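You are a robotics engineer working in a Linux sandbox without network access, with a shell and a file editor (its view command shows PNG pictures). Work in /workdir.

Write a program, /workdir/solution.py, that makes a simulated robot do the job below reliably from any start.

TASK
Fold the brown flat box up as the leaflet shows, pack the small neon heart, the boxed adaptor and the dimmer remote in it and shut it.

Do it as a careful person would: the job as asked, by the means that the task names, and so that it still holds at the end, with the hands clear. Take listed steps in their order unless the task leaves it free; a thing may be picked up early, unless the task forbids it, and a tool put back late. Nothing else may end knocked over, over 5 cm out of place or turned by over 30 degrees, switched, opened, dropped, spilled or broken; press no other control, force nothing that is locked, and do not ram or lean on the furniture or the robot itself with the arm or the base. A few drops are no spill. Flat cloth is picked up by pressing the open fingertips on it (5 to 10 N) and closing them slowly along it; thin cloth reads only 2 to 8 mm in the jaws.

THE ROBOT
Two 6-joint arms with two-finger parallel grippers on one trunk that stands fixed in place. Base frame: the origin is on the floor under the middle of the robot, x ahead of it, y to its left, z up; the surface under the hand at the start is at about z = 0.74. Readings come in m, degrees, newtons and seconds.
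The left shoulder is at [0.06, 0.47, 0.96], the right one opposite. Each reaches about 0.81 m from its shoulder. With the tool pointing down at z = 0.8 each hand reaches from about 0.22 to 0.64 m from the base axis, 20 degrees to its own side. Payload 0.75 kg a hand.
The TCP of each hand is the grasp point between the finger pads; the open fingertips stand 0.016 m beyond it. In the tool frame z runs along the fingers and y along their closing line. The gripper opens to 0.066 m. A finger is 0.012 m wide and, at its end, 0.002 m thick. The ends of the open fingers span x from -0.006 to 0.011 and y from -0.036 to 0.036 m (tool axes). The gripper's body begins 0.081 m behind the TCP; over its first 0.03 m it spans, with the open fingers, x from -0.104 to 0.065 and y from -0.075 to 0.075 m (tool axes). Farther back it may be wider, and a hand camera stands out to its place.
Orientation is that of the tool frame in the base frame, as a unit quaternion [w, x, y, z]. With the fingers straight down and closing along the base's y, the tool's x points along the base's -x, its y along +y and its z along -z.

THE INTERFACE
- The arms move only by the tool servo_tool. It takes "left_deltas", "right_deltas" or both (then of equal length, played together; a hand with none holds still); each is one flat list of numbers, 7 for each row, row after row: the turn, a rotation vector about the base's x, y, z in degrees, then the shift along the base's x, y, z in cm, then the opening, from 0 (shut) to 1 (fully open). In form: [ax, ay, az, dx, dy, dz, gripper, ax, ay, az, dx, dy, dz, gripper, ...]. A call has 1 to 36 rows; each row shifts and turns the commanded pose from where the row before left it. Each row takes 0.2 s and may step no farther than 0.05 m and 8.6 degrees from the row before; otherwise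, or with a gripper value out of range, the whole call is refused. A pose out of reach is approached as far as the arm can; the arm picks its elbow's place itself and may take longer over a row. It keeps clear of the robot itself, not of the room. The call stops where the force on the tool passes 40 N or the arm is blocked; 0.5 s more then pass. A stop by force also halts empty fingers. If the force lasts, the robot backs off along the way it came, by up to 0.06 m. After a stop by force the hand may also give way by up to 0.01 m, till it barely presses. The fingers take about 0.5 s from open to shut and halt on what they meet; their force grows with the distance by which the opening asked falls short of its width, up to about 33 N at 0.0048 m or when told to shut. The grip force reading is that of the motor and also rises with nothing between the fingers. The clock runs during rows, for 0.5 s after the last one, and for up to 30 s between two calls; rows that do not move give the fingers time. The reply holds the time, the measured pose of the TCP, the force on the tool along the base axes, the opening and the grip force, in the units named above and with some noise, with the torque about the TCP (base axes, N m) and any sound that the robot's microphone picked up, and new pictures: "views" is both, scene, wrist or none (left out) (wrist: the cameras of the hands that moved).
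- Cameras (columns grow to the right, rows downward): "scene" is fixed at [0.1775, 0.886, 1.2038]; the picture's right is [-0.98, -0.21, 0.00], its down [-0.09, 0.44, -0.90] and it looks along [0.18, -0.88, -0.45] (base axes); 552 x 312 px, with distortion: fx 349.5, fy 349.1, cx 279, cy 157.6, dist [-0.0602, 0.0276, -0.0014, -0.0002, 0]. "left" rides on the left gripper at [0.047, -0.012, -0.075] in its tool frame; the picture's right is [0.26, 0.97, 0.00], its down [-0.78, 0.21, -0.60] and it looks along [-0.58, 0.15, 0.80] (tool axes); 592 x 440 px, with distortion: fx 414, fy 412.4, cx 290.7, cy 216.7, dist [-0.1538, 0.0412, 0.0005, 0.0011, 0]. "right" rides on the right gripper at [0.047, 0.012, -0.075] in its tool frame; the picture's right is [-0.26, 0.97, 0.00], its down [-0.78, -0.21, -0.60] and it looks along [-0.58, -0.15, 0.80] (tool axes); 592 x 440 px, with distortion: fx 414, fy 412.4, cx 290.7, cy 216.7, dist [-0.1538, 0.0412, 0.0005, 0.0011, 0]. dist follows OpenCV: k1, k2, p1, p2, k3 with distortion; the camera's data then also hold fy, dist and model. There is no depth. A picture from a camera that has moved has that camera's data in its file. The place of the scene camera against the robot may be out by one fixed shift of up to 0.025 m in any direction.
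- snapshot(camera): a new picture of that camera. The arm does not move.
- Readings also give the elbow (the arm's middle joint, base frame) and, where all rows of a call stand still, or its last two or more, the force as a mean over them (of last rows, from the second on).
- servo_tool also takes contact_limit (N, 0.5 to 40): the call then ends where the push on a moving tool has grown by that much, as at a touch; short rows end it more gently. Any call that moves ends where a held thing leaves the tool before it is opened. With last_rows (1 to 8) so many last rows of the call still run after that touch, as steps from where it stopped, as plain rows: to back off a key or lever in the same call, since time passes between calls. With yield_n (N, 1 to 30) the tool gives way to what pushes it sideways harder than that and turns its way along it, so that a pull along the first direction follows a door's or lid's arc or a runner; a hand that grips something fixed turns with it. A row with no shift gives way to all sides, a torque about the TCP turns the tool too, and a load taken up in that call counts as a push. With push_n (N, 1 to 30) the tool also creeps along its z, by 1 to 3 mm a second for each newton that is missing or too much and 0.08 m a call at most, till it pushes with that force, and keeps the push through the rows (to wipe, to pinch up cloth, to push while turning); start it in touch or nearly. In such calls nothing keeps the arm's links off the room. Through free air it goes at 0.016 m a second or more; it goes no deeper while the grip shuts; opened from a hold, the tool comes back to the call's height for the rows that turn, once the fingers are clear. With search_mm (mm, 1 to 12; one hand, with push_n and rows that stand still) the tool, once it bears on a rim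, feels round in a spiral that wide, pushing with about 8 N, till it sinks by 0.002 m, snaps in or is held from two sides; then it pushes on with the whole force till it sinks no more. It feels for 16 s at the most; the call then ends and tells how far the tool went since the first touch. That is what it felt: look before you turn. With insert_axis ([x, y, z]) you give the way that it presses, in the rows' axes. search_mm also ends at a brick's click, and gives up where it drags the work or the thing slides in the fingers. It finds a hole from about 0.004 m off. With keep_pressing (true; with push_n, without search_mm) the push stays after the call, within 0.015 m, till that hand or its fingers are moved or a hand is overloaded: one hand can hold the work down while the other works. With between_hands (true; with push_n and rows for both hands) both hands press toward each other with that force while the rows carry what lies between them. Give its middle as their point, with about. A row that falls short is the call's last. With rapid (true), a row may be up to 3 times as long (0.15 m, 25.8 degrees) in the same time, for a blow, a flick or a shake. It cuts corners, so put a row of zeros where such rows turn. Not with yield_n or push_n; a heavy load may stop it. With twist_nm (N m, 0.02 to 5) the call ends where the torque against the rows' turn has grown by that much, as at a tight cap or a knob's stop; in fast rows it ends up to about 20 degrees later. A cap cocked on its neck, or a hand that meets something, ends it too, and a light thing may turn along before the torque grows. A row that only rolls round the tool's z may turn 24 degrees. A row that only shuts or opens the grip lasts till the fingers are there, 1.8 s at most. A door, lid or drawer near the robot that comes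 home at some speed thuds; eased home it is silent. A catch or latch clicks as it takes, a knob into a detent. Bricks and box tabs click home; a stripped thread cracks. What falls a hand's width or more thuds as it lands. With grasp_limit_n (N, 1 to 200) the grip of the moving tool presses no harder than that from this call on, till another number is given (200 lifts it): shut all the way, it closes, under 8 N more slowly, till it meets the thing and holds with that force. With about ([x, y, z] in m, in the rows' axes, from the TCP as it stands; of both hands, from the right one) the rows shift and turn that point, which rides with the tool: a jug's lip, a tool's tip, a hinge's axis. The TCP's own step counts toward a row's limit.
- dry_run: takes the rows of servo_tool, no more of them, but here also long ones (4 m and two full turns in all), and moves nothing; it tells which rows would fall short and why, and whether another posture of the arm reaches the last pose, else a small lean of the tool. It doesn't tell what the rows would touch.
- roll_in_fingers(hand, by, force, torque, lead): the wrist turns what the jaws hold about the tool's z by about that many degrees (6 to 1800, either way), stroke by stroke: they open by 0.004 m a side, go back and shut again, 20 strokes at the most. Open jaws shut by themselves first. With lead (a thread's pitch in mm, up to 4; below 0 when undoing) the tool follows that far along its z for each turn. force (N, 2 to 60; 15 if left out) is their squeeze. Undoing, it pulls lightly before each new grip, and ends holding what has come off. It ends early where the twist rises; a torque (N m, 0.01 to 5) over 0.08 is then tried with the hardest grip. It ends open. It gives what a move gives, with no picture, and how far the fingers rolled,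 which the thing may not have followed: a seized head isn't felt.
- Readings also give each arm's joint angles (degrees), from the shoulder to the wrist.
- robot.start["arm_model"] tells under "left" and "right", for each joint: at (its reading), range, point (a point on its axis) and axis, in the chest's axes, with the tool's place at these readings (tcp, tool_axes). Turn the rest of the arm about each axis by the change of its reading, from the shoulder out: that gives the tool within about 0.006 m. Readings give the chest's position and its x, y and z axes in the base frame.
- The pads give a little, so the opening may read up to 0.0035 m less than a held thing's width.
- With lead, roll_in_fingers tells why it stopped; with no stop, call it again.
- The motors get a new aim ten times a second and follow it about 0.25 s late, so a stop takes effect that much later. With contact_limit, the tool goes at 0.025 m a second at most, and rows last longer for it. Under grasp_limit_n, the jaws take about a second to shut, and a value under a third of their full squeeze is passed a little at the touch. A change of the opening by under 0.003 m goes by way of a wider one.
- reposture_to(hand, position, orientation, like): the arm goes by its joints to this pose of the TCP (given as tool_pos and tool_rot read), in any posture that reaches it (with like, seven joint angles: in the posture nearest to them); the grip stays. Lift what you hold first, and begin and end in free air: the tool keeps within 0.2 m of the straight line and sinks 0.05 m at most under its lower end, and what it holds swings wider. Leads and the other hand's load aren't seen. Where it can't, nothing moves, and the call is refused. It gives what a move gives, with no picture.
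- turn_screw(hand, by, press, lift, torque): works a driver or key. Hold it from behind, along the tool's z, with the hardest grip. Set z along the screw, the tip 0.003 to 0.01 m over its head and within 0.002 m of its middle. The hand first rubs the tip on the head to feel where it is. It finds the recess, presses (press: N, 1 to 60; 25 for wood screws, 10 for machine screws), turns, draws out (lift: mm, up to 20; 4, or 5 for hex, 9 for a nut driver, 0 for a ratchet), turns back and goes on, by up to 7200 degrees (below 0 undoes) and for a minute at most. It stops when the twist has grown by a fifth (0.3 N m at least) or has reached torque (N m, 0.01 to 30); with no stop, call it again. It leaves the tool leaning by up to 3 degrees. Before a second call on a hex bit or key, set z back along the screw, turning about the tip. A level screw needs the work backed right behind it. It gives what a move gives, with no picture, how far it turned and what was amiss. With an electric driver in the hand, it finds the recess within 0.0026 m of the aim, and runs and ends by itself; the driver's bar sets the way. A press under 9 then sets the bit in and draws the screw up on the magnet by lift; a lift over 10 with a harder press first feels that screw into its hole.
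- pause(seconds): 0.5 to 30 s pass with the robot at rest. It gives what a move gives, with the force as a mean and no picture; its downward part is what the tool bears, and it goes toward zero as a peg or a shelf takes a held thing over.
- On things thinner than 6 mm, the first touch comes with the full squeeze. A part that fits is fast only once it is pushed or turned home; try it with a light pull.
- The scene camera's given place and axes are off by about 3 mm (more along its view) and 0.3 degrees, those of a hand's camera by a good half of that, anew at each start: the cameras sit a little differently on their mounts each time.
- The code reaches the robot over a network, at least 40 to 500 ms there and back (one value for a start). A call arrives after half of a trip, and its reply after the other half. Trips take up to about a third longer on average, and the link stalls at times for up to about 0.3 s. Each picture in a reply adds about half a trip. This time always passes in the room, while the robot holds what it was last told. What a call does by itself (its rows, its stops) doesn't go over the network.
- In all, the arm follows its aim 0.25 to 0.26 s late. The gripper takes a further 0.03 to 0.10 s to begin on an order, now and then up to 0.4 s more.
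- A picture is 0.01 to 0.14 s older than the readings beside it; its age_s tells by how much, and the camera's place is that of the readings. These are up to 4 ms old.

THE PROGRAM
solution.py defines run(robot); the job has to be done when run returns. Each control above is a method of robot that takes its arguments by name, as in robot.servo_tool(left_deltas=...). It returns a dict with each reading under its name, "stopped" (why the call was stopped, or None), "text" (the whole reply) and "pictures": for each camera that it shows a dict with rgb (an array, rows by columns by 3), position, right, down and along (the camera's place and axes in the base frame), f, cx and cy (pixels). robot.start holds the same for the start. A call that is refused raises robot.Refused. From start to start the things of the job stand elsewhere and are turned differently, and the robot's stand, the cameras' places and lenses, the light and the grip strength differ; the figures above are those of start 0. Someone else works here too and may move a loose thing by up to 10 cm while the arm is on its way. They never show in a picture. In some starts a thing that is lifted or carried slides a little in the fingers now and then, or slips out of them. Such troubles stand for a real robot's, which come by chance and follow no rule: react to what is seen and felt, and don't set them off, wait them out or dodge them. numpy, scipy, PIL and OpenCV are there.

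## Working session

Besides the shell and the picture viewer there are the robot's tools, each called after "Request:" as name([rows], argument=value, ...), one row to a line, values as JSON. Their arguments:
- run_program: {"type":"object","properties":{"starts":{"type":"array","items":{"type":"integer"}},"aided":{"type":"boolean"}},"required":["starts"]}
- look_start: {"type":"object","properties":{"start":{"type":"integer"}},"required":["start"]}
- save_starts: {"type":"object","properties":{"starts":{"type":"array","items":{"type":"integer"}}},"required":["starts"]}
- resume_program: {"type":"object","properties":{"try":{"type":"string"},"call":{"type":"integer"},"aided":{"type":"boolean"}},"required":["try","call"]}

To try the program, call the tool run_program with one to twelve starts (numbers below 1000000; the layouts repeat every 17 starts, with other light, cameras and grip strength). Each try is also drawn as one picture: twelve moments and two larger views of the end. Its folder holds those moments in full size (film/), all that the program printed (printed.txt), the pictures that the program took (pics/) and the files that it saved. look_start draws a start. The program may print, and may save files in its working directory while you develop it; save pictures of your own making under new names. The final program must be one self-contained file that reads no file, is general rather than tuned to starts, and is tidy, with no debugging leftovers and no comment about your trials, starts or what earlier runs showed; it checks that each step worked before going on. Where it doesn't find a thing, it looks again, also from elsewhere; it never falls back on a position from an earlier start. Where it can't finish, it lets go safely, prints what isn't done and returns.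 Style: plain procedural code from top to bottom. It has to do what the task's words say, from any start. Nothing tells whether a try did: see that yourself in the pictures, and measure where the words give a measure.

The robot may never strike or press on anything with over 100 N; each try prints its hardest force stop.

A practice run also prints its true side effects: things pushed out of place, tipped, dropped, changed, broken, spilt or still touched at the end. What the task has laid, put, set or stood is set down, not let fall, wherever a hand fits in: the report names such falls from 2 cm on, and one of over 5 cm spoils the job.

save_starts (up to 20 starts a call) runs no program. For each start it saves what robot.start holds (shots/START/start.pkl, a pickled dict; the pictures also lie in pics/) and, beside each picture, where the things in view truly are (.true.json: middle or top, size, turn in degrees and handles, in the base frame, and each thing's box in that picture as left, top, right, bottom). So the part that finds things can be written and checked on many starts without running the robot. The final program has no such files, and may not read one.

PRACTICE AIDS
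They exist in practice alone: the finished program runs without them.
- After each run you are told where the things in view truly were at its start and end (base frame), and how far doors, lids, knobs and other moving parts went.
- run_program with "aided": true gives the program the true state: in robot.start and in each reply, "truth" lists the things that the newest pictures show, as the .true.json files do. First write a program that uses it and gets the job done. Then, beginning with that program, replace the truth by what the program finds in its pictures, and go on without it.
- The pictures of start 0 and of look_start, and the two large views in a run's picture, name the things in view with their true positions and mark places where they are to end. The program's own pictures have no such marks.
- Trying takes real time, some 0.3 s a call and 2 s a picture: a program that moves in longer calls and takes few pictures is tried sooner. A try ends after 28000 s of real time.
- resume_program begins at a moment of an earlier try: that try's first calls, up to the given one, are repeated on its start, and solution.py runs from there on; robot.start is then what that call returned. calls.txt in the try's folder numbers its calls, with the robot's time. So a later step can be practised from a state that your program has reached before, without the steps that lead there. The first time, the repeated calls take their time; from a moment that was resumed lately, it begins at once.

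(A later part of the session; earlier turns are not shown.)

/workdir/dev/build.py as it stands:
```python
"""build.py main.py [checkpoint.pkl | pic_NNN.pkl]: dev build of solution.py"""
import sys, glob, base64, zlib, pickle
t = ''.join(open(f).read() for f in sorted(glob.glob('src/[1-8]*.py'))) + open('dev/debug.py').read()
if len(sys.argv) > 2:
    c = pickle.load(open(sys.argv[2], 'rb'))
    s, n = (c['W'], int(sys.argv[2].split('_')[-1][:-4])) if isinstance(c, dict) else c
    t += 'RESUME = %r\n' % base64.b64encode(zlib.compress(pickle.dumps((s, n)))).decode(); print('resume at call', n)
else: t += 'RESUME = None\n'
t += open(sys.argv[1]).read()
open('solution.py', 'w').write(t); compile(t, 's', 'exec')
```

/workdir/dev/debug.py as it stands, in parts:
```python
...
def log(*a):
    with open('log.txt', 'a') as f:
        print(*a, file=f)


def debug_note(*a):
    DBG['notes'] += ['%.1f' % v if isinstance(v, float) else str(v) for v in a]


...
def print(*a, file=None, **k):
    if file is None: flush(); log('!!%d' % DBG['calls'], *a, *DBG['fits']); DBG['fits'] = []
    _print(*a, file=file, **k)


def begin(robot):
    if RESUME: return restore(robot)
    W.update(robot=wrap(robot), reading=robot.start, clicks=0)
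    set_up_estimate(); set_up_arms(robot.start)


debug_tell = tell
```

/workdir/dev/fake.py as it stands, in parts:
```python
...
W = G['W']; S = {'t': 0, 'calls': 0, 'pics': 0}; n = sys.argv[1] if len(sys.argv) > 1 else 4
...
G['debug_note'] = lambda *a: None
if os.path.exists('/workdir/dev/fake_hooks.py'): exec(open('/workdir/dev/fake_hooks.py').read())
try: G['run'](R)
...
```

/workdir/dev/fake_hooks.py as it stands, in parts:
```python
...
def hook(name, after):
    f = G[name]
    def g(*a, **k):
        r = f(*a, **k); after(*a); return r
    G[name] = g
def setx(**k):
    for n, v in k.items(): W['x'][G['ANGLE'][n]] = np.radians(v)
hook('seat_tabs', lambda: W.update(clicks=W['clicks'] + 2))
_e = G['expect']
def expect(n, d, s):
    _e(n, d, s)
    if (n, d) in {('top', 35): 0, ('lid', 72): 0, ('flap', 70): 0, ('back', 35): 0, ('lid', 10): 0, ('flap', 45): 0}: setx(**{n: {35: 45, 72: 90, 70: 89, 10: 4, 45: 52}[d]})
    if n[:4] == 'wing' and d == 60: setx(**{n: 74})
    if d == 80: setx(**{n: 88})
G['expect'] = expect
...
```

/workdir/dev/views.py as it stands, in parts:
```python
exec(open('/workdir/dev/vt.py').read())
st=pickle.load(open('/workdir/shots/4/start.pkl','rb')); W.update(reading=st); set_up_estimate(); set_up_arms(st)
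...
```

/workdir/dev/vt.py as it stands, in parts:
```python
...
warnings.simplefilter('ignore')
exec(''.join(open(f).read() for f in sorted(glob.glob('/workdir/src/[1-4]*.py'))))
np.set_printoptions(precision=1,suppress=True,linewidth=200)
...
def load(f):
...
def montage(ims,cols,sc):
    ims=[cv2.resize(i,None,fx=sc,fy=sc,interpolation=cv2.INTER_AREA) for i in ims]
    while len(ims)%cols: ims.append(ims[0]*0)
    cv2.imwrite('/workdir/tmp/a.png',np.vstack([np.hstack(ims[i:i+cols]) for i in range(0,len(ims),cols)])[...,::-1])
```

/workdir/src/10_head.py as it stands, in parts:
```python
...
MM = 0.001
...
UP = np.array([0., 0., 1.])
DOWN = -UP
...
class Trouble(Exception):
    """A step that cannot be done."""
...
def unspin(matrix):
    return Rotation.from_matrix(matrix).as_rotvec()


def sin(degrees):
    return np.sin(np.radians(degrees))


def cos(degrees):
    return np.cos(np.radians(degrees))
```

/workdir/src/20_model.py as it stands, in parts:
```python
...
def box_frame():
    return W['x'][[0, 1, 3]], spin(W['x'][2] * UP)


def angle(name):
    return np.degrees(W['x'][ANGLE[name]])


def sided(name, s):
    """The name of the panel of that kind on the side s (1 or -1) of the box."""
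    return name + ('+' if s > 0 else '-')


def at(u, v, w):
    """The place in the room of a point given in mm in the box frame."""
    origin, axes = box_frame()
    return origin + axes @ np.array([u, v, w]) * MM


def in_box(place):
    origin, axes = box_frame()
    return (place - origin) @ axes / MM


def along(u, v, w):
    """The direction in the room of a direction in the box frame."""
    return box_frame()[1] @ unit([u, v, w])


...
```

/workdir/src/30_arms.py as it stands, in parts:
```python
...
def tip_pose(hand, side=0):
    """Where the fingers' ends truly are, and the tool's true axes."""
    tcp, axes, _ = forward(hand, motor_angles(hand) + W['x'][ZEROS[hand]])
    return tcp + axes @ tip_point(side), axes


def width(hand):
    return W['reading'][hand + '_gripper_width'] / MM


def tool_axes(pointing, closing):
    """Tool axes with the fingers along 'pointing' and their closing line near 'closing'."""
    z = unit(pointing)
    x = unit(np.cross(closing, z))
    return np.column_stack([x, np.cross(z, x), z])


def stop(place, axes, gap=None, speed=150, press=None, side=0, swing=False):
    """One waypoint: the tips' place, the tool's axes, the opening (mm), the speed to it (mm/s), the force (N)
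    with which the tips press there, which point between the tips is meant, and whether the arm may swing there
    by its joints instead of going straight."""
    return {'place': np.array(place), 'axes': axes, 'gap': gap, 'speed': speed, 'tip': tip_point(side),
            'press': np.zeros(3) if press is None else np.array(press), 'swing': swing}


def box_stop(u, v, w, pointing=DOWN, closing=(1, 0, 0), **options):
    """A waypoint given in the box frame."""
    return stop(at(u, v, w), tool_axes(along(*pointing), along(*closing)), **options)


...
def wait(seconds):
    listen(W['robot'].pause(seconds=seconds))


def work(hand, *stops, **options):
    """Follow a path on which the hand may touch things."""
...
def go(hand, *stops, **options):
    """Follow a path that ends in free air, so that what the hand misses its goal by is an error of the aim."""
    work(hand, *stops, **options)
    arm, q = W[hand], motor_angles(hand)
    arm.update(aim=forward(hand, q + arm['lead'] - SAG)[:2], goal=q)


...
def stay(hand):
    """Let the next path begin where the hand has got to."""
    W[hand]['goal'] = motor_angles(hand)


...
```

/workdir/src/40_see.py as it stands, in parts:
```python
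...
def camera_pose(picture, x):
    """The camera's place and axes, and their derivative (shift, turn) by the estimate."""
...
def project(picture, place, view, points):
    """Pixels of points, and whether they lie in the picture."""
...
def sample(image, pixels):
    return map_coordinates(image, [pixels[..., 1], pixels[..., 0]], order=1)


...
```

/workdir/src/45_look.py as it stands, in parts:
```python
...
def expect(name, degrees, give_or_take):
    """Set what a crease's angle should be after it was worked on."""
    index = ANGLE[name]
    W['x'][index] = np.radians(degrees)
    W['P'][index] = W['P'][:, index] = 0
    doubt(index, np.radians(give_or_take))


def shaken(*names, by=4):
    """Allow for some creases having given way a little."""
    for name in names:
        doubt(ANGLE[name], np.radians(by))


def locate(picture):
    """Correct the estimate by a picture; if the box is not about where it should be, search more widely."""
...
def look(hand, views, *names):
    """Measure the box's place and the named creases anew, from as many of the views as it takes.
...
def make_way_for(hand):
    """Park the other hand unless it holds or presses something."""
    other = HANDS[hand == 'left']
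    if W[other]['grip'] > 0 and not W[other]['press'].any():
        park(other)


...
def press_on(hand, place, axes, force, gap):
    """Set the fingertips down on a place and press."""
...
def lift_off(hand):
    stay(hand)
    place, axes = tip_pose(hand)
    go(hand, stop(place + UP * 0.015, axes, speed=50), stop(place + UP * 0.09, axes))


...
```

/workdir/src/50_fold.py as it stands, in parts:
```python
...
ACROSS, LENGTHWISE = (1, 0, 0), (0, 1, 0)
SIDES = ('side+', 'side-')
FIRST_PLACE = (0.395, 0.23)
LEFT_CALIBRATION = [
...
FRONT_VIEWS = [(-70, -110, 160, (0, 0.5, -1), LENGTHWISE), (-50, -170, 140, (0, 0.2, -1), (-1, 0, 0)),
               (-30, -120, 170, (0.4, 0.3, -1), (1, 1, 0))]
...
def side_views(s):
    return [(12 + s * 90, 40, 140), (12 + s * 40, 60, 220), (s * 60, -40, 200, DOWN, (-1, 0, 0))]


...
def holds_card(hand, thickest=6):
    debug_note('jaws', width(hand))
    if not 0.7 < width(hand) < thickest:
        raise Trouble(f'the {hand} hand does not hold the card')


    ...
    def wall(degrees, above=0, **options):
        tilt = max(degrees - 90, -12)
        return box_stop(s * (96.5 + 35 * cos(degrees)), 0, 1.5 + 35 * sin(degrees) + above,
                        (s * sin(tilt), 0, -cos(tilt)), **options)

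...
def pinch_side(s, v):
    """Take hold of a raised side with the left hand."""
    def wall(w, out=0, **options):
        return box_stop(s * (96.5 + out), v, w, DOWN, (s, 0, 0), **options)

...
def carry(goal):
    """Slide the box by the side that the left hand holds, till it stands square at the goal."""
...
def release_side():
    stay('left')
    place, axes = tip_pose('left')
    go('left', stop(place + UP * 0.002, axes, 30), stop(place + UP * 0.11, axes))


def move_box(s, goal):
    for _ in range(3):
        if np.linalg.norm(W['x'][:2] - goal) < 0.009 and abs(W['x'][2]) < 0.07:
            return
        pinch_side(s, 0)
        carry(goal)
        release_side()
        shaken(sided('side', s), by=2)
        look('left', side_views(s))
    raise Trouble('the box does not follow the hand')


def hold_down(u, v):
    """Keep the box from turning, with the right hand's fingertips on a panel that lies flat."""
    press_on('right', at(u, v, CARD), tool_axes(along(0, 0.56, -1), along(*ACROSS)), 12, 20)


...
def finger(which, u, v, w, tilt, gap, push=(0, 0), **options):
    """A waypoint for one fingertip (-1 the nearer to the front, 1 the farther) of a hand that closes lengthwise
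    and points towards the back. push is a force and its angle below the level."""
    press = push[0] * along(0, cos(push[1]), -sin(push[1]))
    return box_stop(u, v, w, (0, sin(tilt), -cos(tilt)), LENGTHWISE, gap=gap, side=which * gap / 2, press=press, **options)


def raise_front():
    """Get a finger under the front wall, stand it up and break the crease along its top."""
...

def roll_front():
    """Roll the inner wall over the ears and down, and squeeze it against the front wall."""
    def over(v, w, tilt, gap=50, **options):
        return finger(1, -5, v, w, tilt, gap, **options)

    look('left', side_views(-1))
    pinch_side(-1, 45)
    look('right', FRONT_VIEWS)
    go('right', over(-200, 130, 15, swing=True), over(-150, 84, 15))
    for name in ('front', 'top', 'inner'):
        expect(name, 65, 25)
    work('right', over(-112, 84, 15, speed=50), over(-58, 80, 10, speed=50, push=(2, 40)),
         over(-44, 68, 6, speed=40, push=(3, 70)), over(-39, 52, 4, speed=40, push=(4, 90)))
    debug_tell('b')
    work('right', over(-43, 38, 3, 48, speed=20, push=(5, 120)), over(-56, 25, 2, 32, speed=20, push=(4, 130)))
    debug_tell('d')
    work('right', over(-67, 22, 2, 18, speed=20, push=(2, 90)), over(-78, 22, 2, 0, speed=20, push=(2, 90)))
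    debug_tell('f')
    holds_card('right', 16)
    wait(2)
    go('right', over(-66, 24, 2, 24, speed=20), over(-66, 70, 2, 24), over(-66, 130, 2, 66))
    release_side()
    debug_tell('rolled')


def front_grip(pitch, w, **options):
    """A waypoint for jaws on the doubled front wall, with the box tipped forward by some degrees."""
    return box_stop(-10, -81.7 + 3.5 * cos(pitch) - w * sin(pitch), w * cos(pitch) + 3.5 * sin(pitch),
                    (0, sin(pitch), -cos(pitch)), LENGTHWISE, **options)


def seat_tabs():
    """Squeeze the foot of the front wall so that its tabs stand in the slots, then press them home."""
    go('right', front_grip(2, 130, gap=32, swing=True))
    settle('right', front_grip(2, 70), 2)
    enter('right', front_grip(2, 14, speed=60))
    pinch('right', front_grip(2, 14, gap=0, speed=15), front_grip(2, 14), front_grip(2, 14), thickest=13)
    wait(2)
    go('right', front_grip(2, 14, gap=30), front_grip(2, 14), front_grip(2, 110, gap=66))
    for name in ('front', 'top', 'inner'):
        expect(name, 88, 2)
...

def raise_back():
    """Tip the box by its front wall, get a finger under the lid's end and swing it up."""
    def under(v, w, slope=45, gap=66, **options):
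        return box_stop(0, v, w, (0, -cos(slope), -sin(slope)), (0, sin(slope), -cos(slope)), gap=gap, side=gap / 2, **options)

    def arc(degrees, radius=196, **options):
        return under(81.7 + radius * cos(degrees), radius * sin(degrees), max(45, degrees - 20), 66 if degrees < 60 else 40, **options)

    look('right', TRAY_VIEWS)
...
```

```bash
cd /workdir; python3 - <<'E'
exec(open('dev/ed.py').read()) if False else None
open('dev/ed.py','w').write('''
def sub(f,a,b,n=1):
    t=open(f).read(); assert t.count(a)>=1,(f,a)
    if n==1: assert t.count(a)==1,(f,a,t.count(a))
    open(f,'w').write(t.replace(a,b))
def between(f,a,b,new):
    t=open(f).read(); i=t.index(a); j=t.index(b,i) if b else len(t); open(f,'w').write(t[:i]+new+t[j:])
A='src/30_arms.py';E='src/40_see.py';L='src/45_look.py';F='src/50_fold.py';P='src/60_pack.py';S='src/70_shut.py';R='src/90_run.py'
''')
exec(open('dev/ed.py').read())
between(F,'def move_box','def hold_down','''def move_box(s, goal):
    for _ in range(4):
        shaken(sided('side', s), by=2)
        look('left', side_views(s))
        if np.linalg.norm(W['x'][:2] - goal) < 0.009 and abs(W['x'][2]) < 0.07:
            return
        pinch_side(s, 0)
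        carry(goal)
        release_side()
    raise Trouble('the box does not follow the hand')


''')
between(F,'def roll_front','def raise_back','''def roll_front():
    """Roll the inner wall over the ears and down, and squeeze it against the front wall."""
    def over(v, w, tilt, gap=60, **options):
        return finger(1, -5, v, w, tilt, gap, **options)

    look('left', side_views(-1))
    pinch_side(-1, 45)
    look('right', FRONT_VIEWS)
    if angle('top') + angle('inner') < 85:
        way = [over(-150, 90, 15), over(-110, 90, 15, speed=60), over(-58, 86, 12, speed=50), over(-38, 76, 10, speed=40, push=(2, 40))]
    else:
        way = [over(-100, 84, 48), over(-68, 84, 48, speed=60), over(-44, 80, 45, speed=40, push=(2, 0)), over(-30, 62, 22, speed=30)]
    go('right', over(-190, 130, 15, swing=True), way[0])
    for name in FRONT:
        expect(name, 60, 20)
    work('right', *way[1:], over(-31, 52, 4, speed=40, push=(2, 90)))
    debug_tell('b')
    work('right', over(-36, 33, 3, 56, speed=20, push=(2, 120)), over(-48, 20, 2, 40, speed=20, push=(2, 130)))
    debug_tell('d')
    work('right', over(-61, 15, 2, 26, speed=20), over(-78, 16, 2, 0, speed=20))
    debug_tell('f')
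    holds_card('right', 16)
    wait(2)
    stay('right')
    place, axes = tip_pose('right')
    W['x'][:2] += along(*LENGTHWISE)[:2] * (in_box(place)[1] + 78.3) * MM
    work('right', stop(place, axes, 10))
    wait(1)
    debug_tell('eased')
    go('right', stop(place, axes, 20), stop(place, axes, 34), stop(place + UP * 0.06, axes, speed=80), stop(place + UP * 0.11, axes))
    release_side()
    debug_tell('rolled')


def front_grip(pitch, w, **options):
    """A waypoint for jaws on the doubled front wall, with the box tipped forward by some degrees."""
    return box_stop(-10, -81.7 + 3.5 * cos(pitch) - w * sin(pitch), w * cos(pitch) + 3.5 * sin(pitch),
                    (0, sin(pitch), -cos(pitch)), LENGTHWISE, **options)


def lock_front():
    """Roll the front wall and press on its ridge till the tabs click into the floor's slots."""
    look('right', FRONT_VIEWS, 'front')
    if angle('front') < 80:
        for name in FRONT[1:]:
            shaken(name, by=15)
        W['clicks'] = 0
        roll_front()
    make_way_for('right')
    press_on('right', at(0, -75, 57), tool_axes(DOWN, along(*ACROSS)), 16, 66)
    wait(1)
    debug_tell('ridge')
    lift_off('right')
    for name in (*FRONT, 'front ear+', 'front ear-', *SIDES):
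        expect(name, 89.5, 1.5)
    expect('front', 75, 15)
    look('right', FRONT_VIEWS, 'front')
    if angle('front') < 82:
        expect('top', 55, 10)
        expect('inner', 55, 15)
        raise Trouble('the inner wall has sprung out again')
    if not W['clicks']:
        raise Trouble('the tabs have not clicked home')
    expect('front', 89.5, 1)


''')
sub(F,"FIRST_PLACE =","FRONT = ('front', 'top', 'inner')\nFIRST_PLACE =")
sub('dev/fake_hooks.py',"hook('seat_tabs'","hook('roll_front'")
sub('dev/fake_hooks.py',"    if d == 80: setx(**{n: 88})","    if d == 75: setx(**{n: 89})")
E
python3 dev/build.py dev/k2.py; python3 dev/fake.py 5 | grep -v '^L' | cut -c1-200 | tail -12;  python3 dev/build.py dev/k2.py runs/055_start5/ck_4.pkl
```

```text
>> back
== 7 289 t550
>> wings
   SWING left close to flap 21 mm in ['run', 'attempt', 'fold_wing', 'bend_wing'] [142.8 256.4 195.3]
   SWING left close to flap 21 mm in ['attempt', 'fold_wing', 'bend_wing', 'go'] [142.8 256.4 195.3]
== 8 334 t669
>> pack
== 9 334 t669
>> shut
== 10 369 t752
>> end
fake {'t': 752.1000000000001, 'calls': 292, 'pics': 57}
resume at call 248
```

Request:
resume_program(try="055_start5", call=248, aided=true)

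```text
start 5: the program ran to its end; ended at 600 s after 84 calls; force stops 0; side effects: order box front is still touched; order box roll is still touched; order box inner is still touched; order box left side is still touched; picture: runs/056_start5/film.png
truly, at the start (base frame, m): brown flat box middle [0.328, 0.222, 0.741], turned -36.0 degrees; small neon heart middle [0.538, 0.046, 0.749], turned 112.0 degrees; brown flat box inside top [0.329, 0.223, 0.743], turned -36.0 degrees; boxed adaptor middle [0.353, -0.083, 0.752], turned -92.0 degrees; dimmer remote middle [0.247, -0.056, 0.748], turned -119.0 degrees; brown flat box lid middle [0.453, 0.392, 0.741], turned to 0.0 degrees (shut 90.0, open 0.0); brown flat box right front ear middle [0.365, 0.062, 0.741], turned to -0.0 degrees (shut 90.0, open 0.0); brown flat box back wall middle [0.392, 0.309, 0.741], turned to -0.0 degrees (shut 90.0, open 0.0); brown flat box left lid wing middle [0.364, 0.461, 0.741], turned to 0.0 degrees (shut 90.0, open 0.0); brown flat box lid flap middle [0.511, 0.472, 0.741], turned to 0.0 degrees (shut 90.0, open 0.0); brown flat box right lid wing middle [0.545, 0.329, 0.741], turned to 0.0 degrees (shut 90.0, open 0.0); brown flat box left back ear middle [0.292, 0.381, 0.741], turned to 0.0 degrees (shut 90.0, open 0.0); brown flat box inner wall middle [0.23, 0.086, 0.741], turned to -0.0 degrees (shut 90.0, open 0.0); brown flat box right back ear middle [0.491, 0.236, 0.741], turned to 0.0 degrees (shut 90.0, open 0.0); brown flat box wall top middle [0.247, 0.11, 0.741], turned to -0.0 degrees (shut 90.0, open 0.0); brown flat box front wall middle [0.265, 0.134, 0.741], turned to -0.0 degrees (shut 90.0, open 0.0)
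truly, at the end (base frame, m): brown flat box middle [0.347, 0.083, 0.742], turned 1.0 degrees; small neon heart middle [0.538, 0.046, 0.749], turned 112.0 degrees; brown flat box inside top [0.347, 0.085, 0.744], turned 1.0 degrees; boxed adaptor middle [0.354, -0.115, 0.752], turned -90.0 degrees; dimmer remote middle [0.242, -0.103, 0.748], turned -117.0 degrees; brown flat box front wall middle [0.349, -0.011, 0.765], turned to 62.0 degrees (shut 90.0, open 0.0); brown flat box inner wall middle [0.348, 0.001, 0.799], turned to 86.5 degrees (shut 90.0, open 0.0); brown flat box wall top middle [0.349, -0.024, 0.792], turned to 22.5 degrees (shut 90.0, open 0.0); brown flat box left side middle [0.251, 0.081, 0.769], turned to 90.0 degrees (shut 90.0, open 0.0); brown flat box left front ear middle [0.281, 0.002, 0.768], turned to 88.0 degrees (shut 90.0, open 0.0); brown flat box right front ear middle [0.42, 0.003, 0.772], turned to 84.0 degrees (shut 90.0, open 0.0); brown flat box back wall middle [0.345, 0.191, 0.743], turned to -0.8 degrees (shut 90.0, open 0.0); brown flat box right side middle [0.447, 0.085, 0.769], turned to 82.4 degrees (shut 90.0, open 0.0); brown flat box left lid wing middle [0.231, 0.296, 0.742], turned to 0.3 degrees (shut 90.0, open 0.0); brown flat box lid middle [0.343, 0.294, 0.742], turned to -0.0 degrees (shut 90.0, open 0.0); brown flat box right back ear middle [0.446, 0.192, 0.769], turned to -0.8 degrees (shut 90.0, open 0.0)
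truly, parts that move: brown flat box lid turns from 90 (shut) to 0 (open) degrees: 0 at the start, -0.1 to 0.2 on the way, -0 at the end; brown flat box right front ear turns from 90 (shut) to 0 (open) degrees: -0 at the start, -11.6 to 145.1 on the way, 84 at the end; brown flat box back wall turns from 90 (shut) to 0 (open) degrees: -0 at the start, -1.5 to 0.3 on the way, -0.8 at the end; brown flat box left lid wing turns from 90 (shut) to 0 (open) degrees: 0 at the start, 0 to 0.4 on the way, 0.3 at the end; brown flat box lid flap turns from 90 (shut) to 0 (open) degrees: 0 at the start, 0 to 0.1 on the way, 0.1 at the end; brown flat box right lid wing turns from 90 (shut) to 0 (open) degrees: 0 at the start, 0 to 0.3 on the way, 0.3 at the end; brown flat box left back ear turns from 90 (shut) to 0 (open) degrees: 0 at the start, -13.4 to 0.3 on the way, -0.7 at the end; brown flat box inner wall turns from 90 (shut) to 0 (open) degrees: -0 at the start, -0 to 109.4 on the way, 86.5 at the end
Once more, because the inner wall has sprung out again
Once more, because the right hand does not hold the card
gave up the right hand does not hold the card
```

```bash
cd /workdir; cut -c1-170 runs/056_start5/log.txt; grep ' r \[' runs/056_start5/moves.txt | head -16 | cut -c1-90
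```

```text
== 4 248 t450
>> lock
L251 t456 (0.347 0.083 -1) e(4 -0 0) front=51/51 r108:1.00
L254 t461 (0.350 0.084 -1) e(7 1 0) l103:0.91
    jaws 2.0
L259 t473 (0.347 0.082 -0) e(5 0 1) r120:0.98
T262 b (0.344, 0.083, 0.742, -1.0, 0) front=90 fre+=96 fre-=90 inner=12 side+=90 side-=90 top=89
T264 d (0.342, 0.08, 0.742, -2.0, 0) front=90 fre+=91 fre-=90 inner=48 side+=90 side-=90 top=98
T266 f (0.343, 0.08, 0.742, -1.0, 0) front=90 fre+=90 fre-=90 inner=107 side+=89 side-=90 top=70
    jaws 12.1
T270 eased (0.343, 0.079, 0.742, -2.0, 0) front=90 fre+=90 fre-=90 inner=105 side+=89 side-=90 top=70
T273 rolled (0.344, 0.079, 0.742, -1.0, 0) front=52 fre+=85 fre-=87 inner=60 side+=84 side-=84 top=53
T281 ridge (0.344, 0.079, 0.741, -1.0, 0) front=53 fre+=91 fre-=91 inner=68 side+=90 side-=90 top=53
L284 t514 (0.348 0.072 -1) e(4 -7 0) front=59/52 top=89/52 inner=90/60 side-=90/84 r112:0.79
!!284 Once more, because the inner wall has sprung out again
L292 t524 (0.348 0.072 -1) e(4 -7 0) front=59/52 side-=90/84 r127:0.95
L295 t530 (0.347 0.076 -1) e(3 -3 0) front=59/52 top=59/52 l78:0.83
    jaws 2.0
L300 t541 (0.347 0.071 -1) e(4 -7 0) front=58/52 r132:0.95
T303 b (0.345, 0.079, 0.742, -1.0, 0) front=62 fre+=85 fre-=88 inner=57 side+=84 side-=90 top=50
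T305 d (0.346, 0.08, 0.742, 0.0, 0) front=56 fre+=84 fre-=87 inner=83 side+=84 side-=90 top=30
T307 f (0.346, 0.081, 0.742, 0.0, 0) front=53 fre+=83 fre-=87 inner=84 side+=84 side-=90 top=30
    jaws 43.7
!!307 Once more, because the right hand does not hold the card
L317 t570 (0.349 0.079 -0) e(4 -1 -0) front=53/52 top=52/42 inner=48/60 fre+=89/83 r128:0.98
L320 t576 (0.350 0.080 0) e(5 0 0) inner=51/60 fre+=89/83 l78:0.86
    jaws 2.0
L325 t587 (0.348 0.078 1) e(4 -2 1) top=50/42 inner=50/60 fre+=89/83 r131:0.99
T328 b (0.346, 0.082, 0.742, 1.0, 0) front=69 fre+=86 fre-=88 inner=60 side+=82 side-=90 top=42
T330 d (0.347, 0.083, 0.742, 1.0, 1) front=64 fre+=84 fre-=88 inner=83 side+=82 side-=90 top=25
T332 f (0.347, 0.083, 0.742, 1.0, 0) front=62 fre+=84 fre-=88 inner=86 side+=82 side-=90 top=22
    jaws 43.3
!!332 gave up the right hand does not hold the card
#250 t456 r [ -69.9 -111.4  152.1] e[ 0.1 -1.4 -7.9] F[-2. -4.  0.] w65.9 N0 
#252 t458 r [ -14.8 -331.3  248.4] e[-0.5  1.6  7.9] F[3. 2. 2.] w65.9 N0 
#258 t473 r [ -69.5 -110.   153.5] e[ 0.5  0.  -6.5] F[-2. -2. -0.] w65.9 N0 
#260 t475 r [  -6.4 -181.2   81.1] e[-1.4 -2.2 -1.1] F[-3. -3.  1.] w60.1 N0 
#261 t479 r [ -2.6 -66.1  45.5] e[ 2.4 -5.2 -4.5] F[-3. -7.  4.] w60.1 N0 
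#263 t482 r [ -6.5 -70.4  15.7] e[-1.5 -2.4 -3.6] F[-0.  1.  5.] w40.6 N1 
#265 t484 r [ -5.3 -78.9  14.9] e[-0.3 -0.9 -1.1] F[3. 5. 0.] w12.1 N25 
#268 t488 r [ -5.7 -77.7  14.7] e[-1.   0.6 -0.2] F[ 4.  5. -0.] w12.5 N13 
#271 t493 r [ -3.7 -79.6 122.3] e[ 1.  -1.3 -2.7] F[-0.  1. -3.] w33.9 N0 
#275 t501 r [  1.  -75.6 155.7] e[ 1.  -0.6 -1.3] F[-1. -1. -0.] w65.9 N0 
#276 t502 r [ -2.7 -75.1  74.2] e[-2.7 -0.1 -0.8] F[0. 1. 1.] w65.9 N0 
#277 t503 r [  0.4 -75.6  76.2] e[ 0.4 -0.6  1.2] F[-3. -5.  0.] w65.9 N0 
#278 t505 r [ -0.1 -71.5  60.1] e[-0.1  3.5  6.1] F[-2.  0.  7.] w65.9 N0 
#279 t506 r [ -0.4 -72.4  54.7] e[-0.3 -0.9 -5.4] F[-0.  0. 19.] w65.9 N0 
#282 t510 r [  0.7 -71.2 144.2] e[ 1.1  1.3 -0.5] F[ 0.  0. -1.] w65.9 N0 
#283 t514 r [ -69.4 -106.8  165.1] e[0.6 3.2 5.1] F[ 1.  3. -1.] w65.9 N0 
```

```bash
cd /workdir; cat > tmp/slot.py <<'E'
exec(open('dev/vt.py').read())
ims=[]
for f in sorted(glob.glob('runs/055_start4/pic_0[12]*.pkl')):
    p,xt,t=load(f)
    if not locate(p): continue
    place,view,_=camera_pose(p,W['x'])
    c=in_box(place)
    U,V=np.meshgrid(np.arange(20,100,0.2),np.arange(-55,-100,-0.2))
    for s in (1,-1):
        o,A=box_frame(); pts=o+np.stack([U*s,V,U*0+3],-1)@A.T*MM
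        px,seen=project(p,place,view,pts)
        if seen.mean()<0.95 or (sample(p['free'].astype('f4'),px)<0.5).mean()>0.1: continue
        im=cv2.remap(p['rgb'],px.astype('f4'),None,cv2.INTER_CUBIC)
        for v in (-70,-75,-80,-85): cv2.line(im,(0,int((-55-v)*5)),(25,int((-55-v)*5)),(255,255,0),1)
        cv2.putText(im,'%s %d %s'%(f[-7:-4],s,c.round(0)),(4,16),0,0.5,(255,255,0),1); ims.append(im)
print(len(ims)); montage(ims[:9],3,1)
E
sed -i 's/\[1-4\]\*\.py/[1-8]*.py/' dev/vt.py; python3 tmp/slot.py
```

```text
3
```

View /workdir/tmp/a.png

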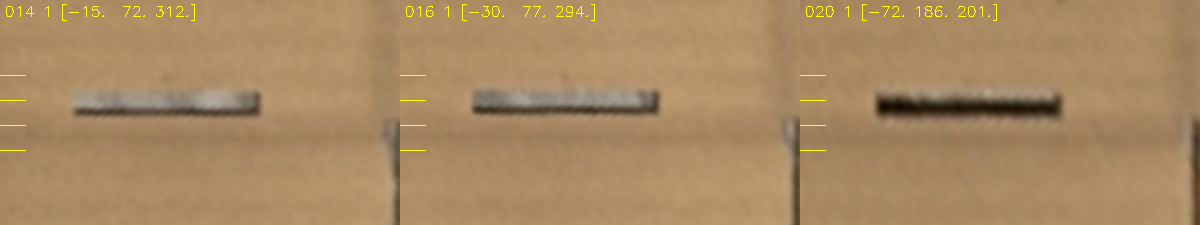

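```bash
cd /workdir
cat > dev/x1.py <<'E'
def probe(hand, base, places):
    """rows that fall short along a list of tip stops"""
    tcp, axes = W[hand]['aim']; rows = []
    for p in base + places:
        t = p['place'] - p['axes'] @ p['tip']
        rows += [*np.degrees(unspin(p['axes'] @ axes.T)), *((t - tcp) * 100), min(1, p['gap'] / 66)]; tcp, axes = t, p['axes']
    return W['robot'].dry_run(**{hand + '_deltas': [float(v) for v in rows]})['text']
def explore(tag):
    if tag != 'f': return
    release_side(); first = True
    for closing in ((-1, 0, 0), (0, 1, 0), (0, -1, 0), (-1, 1, 0), (-1, -1, 0)):
        for a, b in ((0, 0), (15, 0), (25, 0), (15, 20), (25, 20), (10, 35), (25, 35)):
            for gap in (66, 0):
                A = tool_axes(along(np.tan(np.radians(a)), -np.tan(np.radians(b)), -1), along(*closing))
                side = np.sign(A[:, 1] @ along(1, -0.5, 0)) * gap / 2
                t = probe('left', [stop(at(-120, 20, 160), A, gap, side=side)], [stop(at(u, -75, 57), A, gap, side=side) for u in range(-130, -39, 10)])
                if first: log(t[:600]); first = False
                bad = dict(re.findall(r'row (\d+): ([^;]*)', t))
                log(closing, a, b, gap, ''.join('.' if str(i) not in bad else 'A' if 'other' in bad[str(i)] else 'B' if 'body' in bad[str(i)] else 'r' for i in range(1, 12)))
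    raise Trouble('done')
def run(robot):
    global debug_tell
    begin(robot); debug_tell = explore
    try: lock_front()
    except Trouble as t: print(t)
E
python3 dev/build.py dev/x1.py runs/055_start5/ck_4.pkl; grep -h -m3 -A3 "dry" runs/0[01]*/printed.txt | head -8 | cut -c1-400
```

```text
resume at call 248
```

Request:
resume_program(try="055_start5", call=248, aided=false)

```text
start 5: the program ran to its end; ended at 496 s after 86 calls; force stops 0; side effects: order box front is still touched; order box inner is still touched; picture: runs/057_start5/film.png
truly, at the start (base frame, m): brown flat box middle [0.328, 0.222, 0.741], turned -36.0 degrees; small neon heart middle [0.538, 0.046, 0.749], turned 112.0 degrees; brown flat box inside top [0.329, 0.223, 0.743], turned -36.0 degrees; boxed adaptor middle [0.353, -0.083, 0.752], turned -92.0 degrees; dimmer remote middle [0.247, -0.056, 0.748], turned -119.0 degrees; brown flat box lid middle [0.453, 0.392, 0.741], turned to 0.0 degrees (shut 90.0, open 0.0); brown flat box right front ear middle [0.365, 0.062, 0.741], turned to -0.0 degrees (shut 90.0, open 0.0); brown flat box back wall middle [0.392, 0.309, 0.741], turned to -0.0 degrees (shut 90.0, open 0.0); brown flat box left lid wing middle [0.364, 0.461, 0.741], turned to 0.0 degrees (shut 90.0, open 0.0); brown flat box lid flap middle [0.511, 0.472, 0.741], turned to 0.0 degrees (shut 90.0, open 0.0); brown flat box right lid wing middle [0.545, 0.329, 0.741], turned to 0.0 degrees (shut 90.0, open 0.0); brown flat box left back ear middle [0.292, 0.381, 0.741], turned to 0.0 degrees (shut 90.0, open 0.0); brown flat box inner wall middle [0.23, 0.086, 0.741], turned to -0.0 degrees (shut 90.0, open 0.0); brown flat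 box right back ear middle [0.491, 0.236, 0.741], turned to 0.0 degrees (shut 90.0, open 0.0); brown flat box wall top middle [0.247, 0.11, 0.741], turned to -0.0 degrees (shut 90.0, open 0.0); brown flat box front wall middle [0.265, 0.134, 0.741], turned to -0.0 degrees (shut 90.0, open 0.0)
truly, at the end (base frame, m): brown flat box middle [0.342, 0.079, 0.744], turned -1.0 degrees; small neon heart middle [0.538, 0.046, 0.749], turned 112.0 degrees; brown flat box inside top [0.342, 0.081, 0.745], turned -1.0 degrees; boxed adaptor middle [0.354, -0.115, 0.752], turned -90.0 degrees; dimmer remote middle [0.242, -0.103, 0.748], turned -117.0 degrees; brown flat box inner wall middle [0.341, 0.003, 0.771], turned to 107.7 degrees (shut 90.0, open 0.0); brown flat box front wall middle [0.341, -0.003, 0.769], turned to 89.9 degrees (shut 90.0, open 0.0); brown flat box wall top middle [0.341, -0.001, 0.796], turned to 72.5 degrees (shut 90.0, open 0.0); brown flat box left front ear middle [0.274, 0.001, 0.769], turned to 89.6 degrees (shut 90.0, open 0.0); brown flat box right front ear middle [0.409, -0.001, 0.769], turned to 89.6 degrees (shut 90.0, open 0.0); brown flat box left side middle [0.246, 0.08, 0.771], turned to 89.7 degrees (shut 90.0, open 0.0); brown flat box right side middle [0.439, 0.077, 0.77], turned to 89.4 degrees (shut 90.0, open 0.0); brown flat box back wall middle [0.344, 0.187, 0.746], turned to -1.4 degrees (shut 90.0, open 0.0); brown flat box right back ear middle [0.441, 0.184, 0.772], turned to -0.8 degrees (shut 90.0, open 0.0); brown flat box left lid wing middle [0.233, 0.295, 0.746], turned to 0.3 degrees (shut 90.0, open 0.0); brown flat box lid middle [0.346, 0.29, 0.745], turned to -0.4 degrees (shut 90.0, open 0.0)
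truly, parts that move: brown flat box lid turns from 90 (shut) to 0 (open) degrees: 0 at the start, -0.4 to 0.1 on the way, -0.4 at the end; brown flat box right front ear turns from 90 (shut) to 0 (open) degrees: -0 at the start, -0 to 94.1 on the way, 89.6 at the end; brown flat box back wall turns from 90 (shut) to 0 (open) degrees: -0 at the start, -1.4 to 0.1 on the way, -1.4 at the end; brown flat box left lid wing turns from 90 (shut) to 0 (open) degrees: 0 at the start, 0 to 0.3 on the way, 0.3 at the end; brown flat box lid flap turns from 90 (shut) to 0 (open) degrees: 0 at the start, 0 to 0.1 on the way, 0.1 at the end; brown flat box right lid wing turns from 90 (shut) to 0 (open) degrees: 0 at the start, 0 to 0.2 on the way, 0.2 at the end; brown flat box left back ear turns from 90 (shut) to 0 (open) degrees: 0 at the start, 0 to 0 on the way, 0 at the end; brown flat box inner wall turns from 90 (shut) to 0 (open) degrees: -0 at the start, -0 to 108.3 on the way, 107.7 at the end
done
```

```bash
cd /workdir; tail -74 runs/057_start5/log.txt | head -3 | cut -c1-600; tail -71 runs/057_start5/log.txt | head -70 | awk '{printf "%s%s", $0, (NR%2? "  |  ":"\n")}'
```

```text
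    jaws 2.0
L259 t472 (0.348 0.083 -1) r115:1.00
left hand would fall short: row 2, 3, 4, 5, 6 (row 2: the arm would meet the robot's body; short by 0.052 m and 0.0 degrees; another posture of the arm reaches the last pose)
(-1, 0, 0) 0 0 66 .B.........  |  (-1, 0, 0) 0 0 0 ........A..
(-1, 0, 0) 15 0 66 .r.........  |  (-1, 0, 0) 15 0 0 .r.........
(-1, 0, 0) 25 0 66 r..........  |  (-1, 0, 0) 25 0 0 r..........
(-1, 0, 0) 15 20 66 .r.........  |  (-1, 0, 0) 15 20 0 .r.........
(-1, 0, 0) 25 20 66 r..........  |  (-1, 0, 0) 25 20 0 r..........
(-1, 0, 0) 10 35 66 .B.........  |  (-1, 0, 0) 10 35 0 .B.........
(-1, 0, 0) 25 35 66 r..........  |  (-1, 0, 0) 25 35 0 r..........
(0, 1, 0) 0 0 66 .A.........  |  (0, 1, 0) 0 0 0 .A.........
(0, 1, 0) 15 0 66 .....A.....  |  (0, 1, 0) 15 0 0 ....A......
(0, 1, 0) 25 0 66 ........A..  |  (0, 1, 0) 25 0 0 ......A....
(0, 1, 0) 15 20 66 ...........  |  (0, 1, 0) 15 20 0 ......A....
(0, 1, 0) 25 20 66 ...........  |  (0, 1, 0) 25 20 0 ........A..
(0, 1, 0) 10 35 66 ...........  |  (0, 1, 0) 10 35 0 ...........
(0, 1, 0) 25 35 66 .r.........  |  (0, 1, 0) 25 35 0 ...........
(0, -1, 0) 0 0 66 r..........  |  (0, -1, 0) 0 0 0 r..........
(0, -1, 0) 15 0 66 r..........  |  (0, -1, 0) 15 0 0 r..........
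(0, -1, 0) 25 0 66 r..........  |  (0, -1, 0) 25 0 0 r..........
(0, -1, 0) 15 20 66 r..........  |  (0, -1, 0) 15 20 0 r..........
(0, -1, 0) 25 20 66 r..........  |  (0, -1, 0) 25 20 0 r..........
(0, -1, 0) 10 35 66 r..........  |  (0, -1, 0) 10 35 0 r..........
(0, -1, 0) 25 35 66 r..........  |  (0, -1, 0) 25 35 0 r..........
(-1, 1, 0) 0 0 66 .B.........  |  (-1, 1, 0) 0 0 0 ........A..
(-1, 1, 0) 15 0 66 .B.........  |  (-1, 1, 0) 15 0 0 .B.........
(-1, 1, 0) 25 0 66 .B.........  |  (-1, 1, 0) 25 0 0 .B.........
(-1, 1, 0) 15 20 66 .B.........  |  (-1, 1, 0) 15 20 0 .B.........
(-1, 1, 0) 25 20 66 .B.........  |  (-1, 1, 0) 25 20 0 .B.........
(-1, 1, 0) 10 35 66 .B.........  |  (-1, 1, 0) 10 35 0 .B.........
(-1, 1, 0) 25 35 66 .r.........  |  (-1, 1, 0) 25 35 0 .r.........
(-1, -1, 0) 0 0 66 r..........  |  (-1, -1, 0) 0 0 0 r..........
(-1, -1, 0) 15 0 66 r..........  |  (-1, -1, 0) 15 0 0 r..........
(-1, -1, 0) 25 0 66 r..........  |  (-1, -1, 0) 25 0 0 r..........
(-1, -1, 0) 15 20 66 r..........  |  (-1, -1, 0) 15 20 0 r..........
(-1, -1, 0) 25 20 66 r..........  |  (-1, -1, 0) 25 20 0 r..........
(-1, -1, 0) 10 35 66 r..........  |  (-1, -1, 0) 10 35 0 .B.........
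(-1, -1, 0) 25 35 66 r..........  |  (-1, -1, 0) 25 35 0 r..........
```

```bash
cd /workdir; python3 - <<'E'
exec(open('dev/ed.py').read())
between(F,'def roll_front','def raise_back','''def front_grip(pitch, w, **options):
    """A waypoint for jaws on the doubled front wall, with the box tipped forward by some degrees."""
    return box_stop(0, -81.7 + 3.5 * cos(pitch) - w * sin(pitch), w * cos(pitch) + 3.5 * sin(pitch),
                    (0, sin(pitch), -cos(pitch)), LENGTHWISE, **options)


def roll_front():
    """With the left hand holding the box, roll the inner wall over the ears and down against the front wall."""
    def over(v, w, tilt, gap=60, **options):
        return finger(1, 0, v, w, tilt, gap, **options)

    def before(v, w, tilt, **options):
        return finger(-1, 0, v, w, tilt, 66, **options)

    look('left', side_views(-1))
    pinch_side(-1, 45)
    look('right', FRONT_VIEWS)
    if angle('top') + angle('inner') < 88:
        way = [over(-150, 87, 15), over(-110, 87, 15, speed=60), over(-58, 83, 12, speed=50), over(-41, 73, 10, speed=40, push=(2, 40))]
    else:
        way = [before(-150, 27, 52), before(-100, 28, 52, speed=50), before(-83, 32, 52, speed=30), over(-40, 68, 38, 54, speed=30)]
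    go('right', over(-190, 130, 15, swing=True), way[0])
    for name in FRONT:
        expect(name, 55, 15)
    work('right', *way[1:], over(-35, 51, 6, 54, speed=40, push=(2, 90)))
    debug_tell('b')
    work('right', over(-39, 34, 3, 51, speed=20, push=(2, 120)), over(-50, 22, 2, 38, speed=20, push=(2, 130)))
    debug_tell('d')
    work('right', over(-62, 17, 2, 25, speed=20))


def squeeze_front():
    """Squeeze the doubled wall shut; where the tabs drag on the floor, ease off and squeeze again."""
    for _ in range(4):
        work('right', front_grip(2, 16, gap=min(25, width('right') + 5), speed=20), *[front_grip(2, 16, gap=0, speed=15)] * 2)
        debug_note('jaws', width('right'))
        if width('right') < 9.5:
            break
    if not 6.5 < width('right') < 11:
        raise Trouble('the inner wall does not come down')


def seat_tabs():
    """Press on the ridge of the doubled wall while the right hand lets go of it, so that the tabs click home."""
    release_side()
    for name in (*FRONT, 'front ear+', 'front ear-', *SIDES):
        expect(name, {'top': 72, 'inner': 107}.get(name, 89.5), 1.5)
    look('left', side_views(-1))
    W['clicks'] = 0
    press_on('left', at(-82, -76, 58), tool_axes(DOWN, along(-1, 0, 0)), 14, 4)
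    debug_tell('pressed')
    for _ in range(3):
        stay('right')
        place, axes = tip_pose('right')
        work('right', *[stop(place, axes, 24)] * 3)
        wait(1)
        debug_tell('eased')
        if W['clicks']:
            break
        squeeze_front()
    lift_off('left')
    go('right', stop(place, axes, 34), stop(place + UP * 0.06, axes, speed=80), stop(place + UP * 0.11, axes))


def lock_front():
    roll_front()
    squeeze_front()
    debug_tell('f')
    seat_tabs()
    expect('top', 90, 2)
    expect('inner', 89, 2)
    expect('front', 75, 15)
    look('right', FRONT_VIEWS, 'front')
    if angle('front') < 82 or not W['clicks']:
        expect('top', 55, 10)
        expect('inner', 55, 15)
        raise Trouble('the tabs have not clicked home')
    expect('front', 89.5, 1)


''')
sub('dev/fake_hooks.py',"hook('roll_front', lambda: W.update(clicks=W['clicks'] + 2))","hook('press_on', lambda *a: W.update(clicks=W['clicks'] + 2))\nhook('roll_front', lambda: JAWS.update(w=0.0083)); hook('lock_front', lambda: JAWS.update(w=0.002))")
E
python3 dev/build.py dev/k2.py; python3 dev/fake.py 5 | grep -v '^L' | cut -c1-200 | tail -19 | head -8;  python3 dev/build.py dev/k2.py runs/055_start5/ck_4.pkl
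```

```text
== 3 175 t293
>> front
== 4 205 t364
>> lock
== 5 231 t415
>> back ears
== 6 265 t496
>> back
resume at call 248
```

Request:
resume_program(try="055_start5", call=248, aided=true)

```text
start 5: the program ran to its end; ended at 592 s after 76 calls; force stops 0; side effects: order box front is still touched; order box inner is still touched; picture: runs/058_start5/film.png
truly, at the start (base frame, m): brown flat box middle [0.328, 0.222, 0.741], turned -36.0 degrees; small neon heart middle [0.538, 0.046, 0.749], turned 112.0 degrees; brown flat box inside top [0.329, 0.223, 0.743], turned -36.0 degrees; boxed adaptor middle [0.353, -0.083, 0.752], turned -92.0 degrees; dimmer remote middle [0.247, -0.056, 0.748], turned -119.0 degrees; brown flat box lid middle [0.453, 0.392, 0.741], turned to 0.0 degrees (shut 90.0, open 0.0); brown flat box right front ear middle [0.365, 0.062, 0.741], turned to -0.0 degrees (shut 90.0, open 0.0); brown flat box back wall middle [0.392, 0.309, 0.741], turned to -0.0 degrees (shut 90.0, open 0.0); brown flat box left lid wing middle [0.364, 0.461, 0.741], turned to 0.0 degrees (shut 90.0, open 0.0); brown flat box lid flap middle [0.511, 0.472, 0.741], turned to 0.0 degrees (shut 90.0, open 0.0); brown flat box right lid wing middle [0.545, 0.329, 0.741], turned to 0.0 degrees (shut 90.0, open 0.0); brown flat box left back ear middle [0.292, 0.381, 0.741], turned to 0.0 degrees (shut 90.0, open 0.0); brown flat box inner wall middle [0.23, 0.086, 0.741], turned to -0.0 degrees (shut 90.0, open 0.0); brown flat box right back ear middle [0.491, 0.236, 0.741], turned to 0.0 degrees (shut 90.0, open 0.0); brown flat box wall top middle [0.247, 0.11, 0.741], turned to -0.0 degrees (shut 90.0, open 0.0);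 brown flat box front wall middle [0.265, 0.134, 0.741], turned to -0.0 degrees (shut 90.0, open 0.0)
truly, at the end (base frame, m): brown flat box middle [0.347, 0.07, 0.743], turned 0.0 degrees; small neon heart middle [0.538, 0.046, 0.749], turned 112.0 degrees; brown flat box inside top [0.347, 0.072, 0.744], turned 0.0 degrees; boxed adaptor middle [0.354, -0.115, 0.752], turned -90.0 degrees; dimmer remote middle [0.242, -0.103, 0.748], turned -117.0 degrees; brown flat box front wall middle [0.348, -0.012, 0.769], turned to 89.6 degrees (shut 90.0, open 0.0); brown flat box inner wall middle [0.347, -0.005, 0.771], turned to 99.7 degrees (shut 90.0, open 0.0); brown flat box wall top middle [0.347, -0.009, 0.796], turned to 80.7 degrees (shut 90.0, open 0.0); brown flat box left front ear middle [0.28, -0.009, 0.769], turned to 89.6 degrees (shut 90.0, open 0.0); brown flat box right side middle [0.444, 0.071, 0.77], turned to 88.7 degrees (shut 90.0, open 0.0); brown flat box left side middle [0.25, 0.069, 0.77], turned to 89.5 degrees (shut 90.0, open 0.0); brown flat box left back ear middle [0.249, 0.177, 0.77], turned to -0.7 degrees (shut 90.0, open 0.0); brown flat box back wall middle [0.346, 0.178, 0.743], turned to -0.6 degrees (shut 90.0, open 0.0); brown flat box right back ear middle [0.443, 0.178, 0.77], turned to -0.8 degrees (shut 90.0, open 0.0); brown flat box left lid wing middle [0.233, 0.284, 0.742], turned to 0.3 degrees (shut 90.0, open 0.0); brown flat box lid middle [0.345, 0.281, 0.742], turned to 0.0 degrees (shut 90.0, open 0.0)
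truly, parts that move: brown flat box lid turns from 90 (shut) to 0 (open) degrees: 0 at the start, -0.4 to 0.2 on the way, 0 at the end; brown flat box right front ear turns from 90 (shut) to 0 (open) degrees: -0 at the start, -0 to 91.7 on the way, 89.6 at the end; brown flat box back wall turns from 90 (shut) to 0 (open) degrees: -0 at the start, -1.4 to 0.1 on the way, -0.6 at the end; brown flat box left lid wing turns from 90 (shut) to 0 (open) degrees: 0 at the start, 0 to 0.3 on the way, 0.3 at the end; brown flat box lid flap turns from 90 (shut) to 0 (open) degrees: 0 at the start, 0 to 0.1 on the way, 0.1 at the end; brown flat box right lid wing turns from 90 (shut) to 0 (open) degrees: 0 at the start, 0 to 0.3 on the way, 0.3 at the end; brown flat box left back ear turns from 90 (shut) to 0 (open) degrees: 0 at the start, -0.7 to 0 on the way, -0.7 at the end; brown flat box inner wall turns from 90 (shut) to 0 (open) degrees: -0 at the start, -0 to 103.7 on the way, 99.7 at the end
Once more, because the left hand was stopped (out of reach)
Once more, because the left hand was stopped (out of reach)
gave up the left hand was stopped (out of reach)
```

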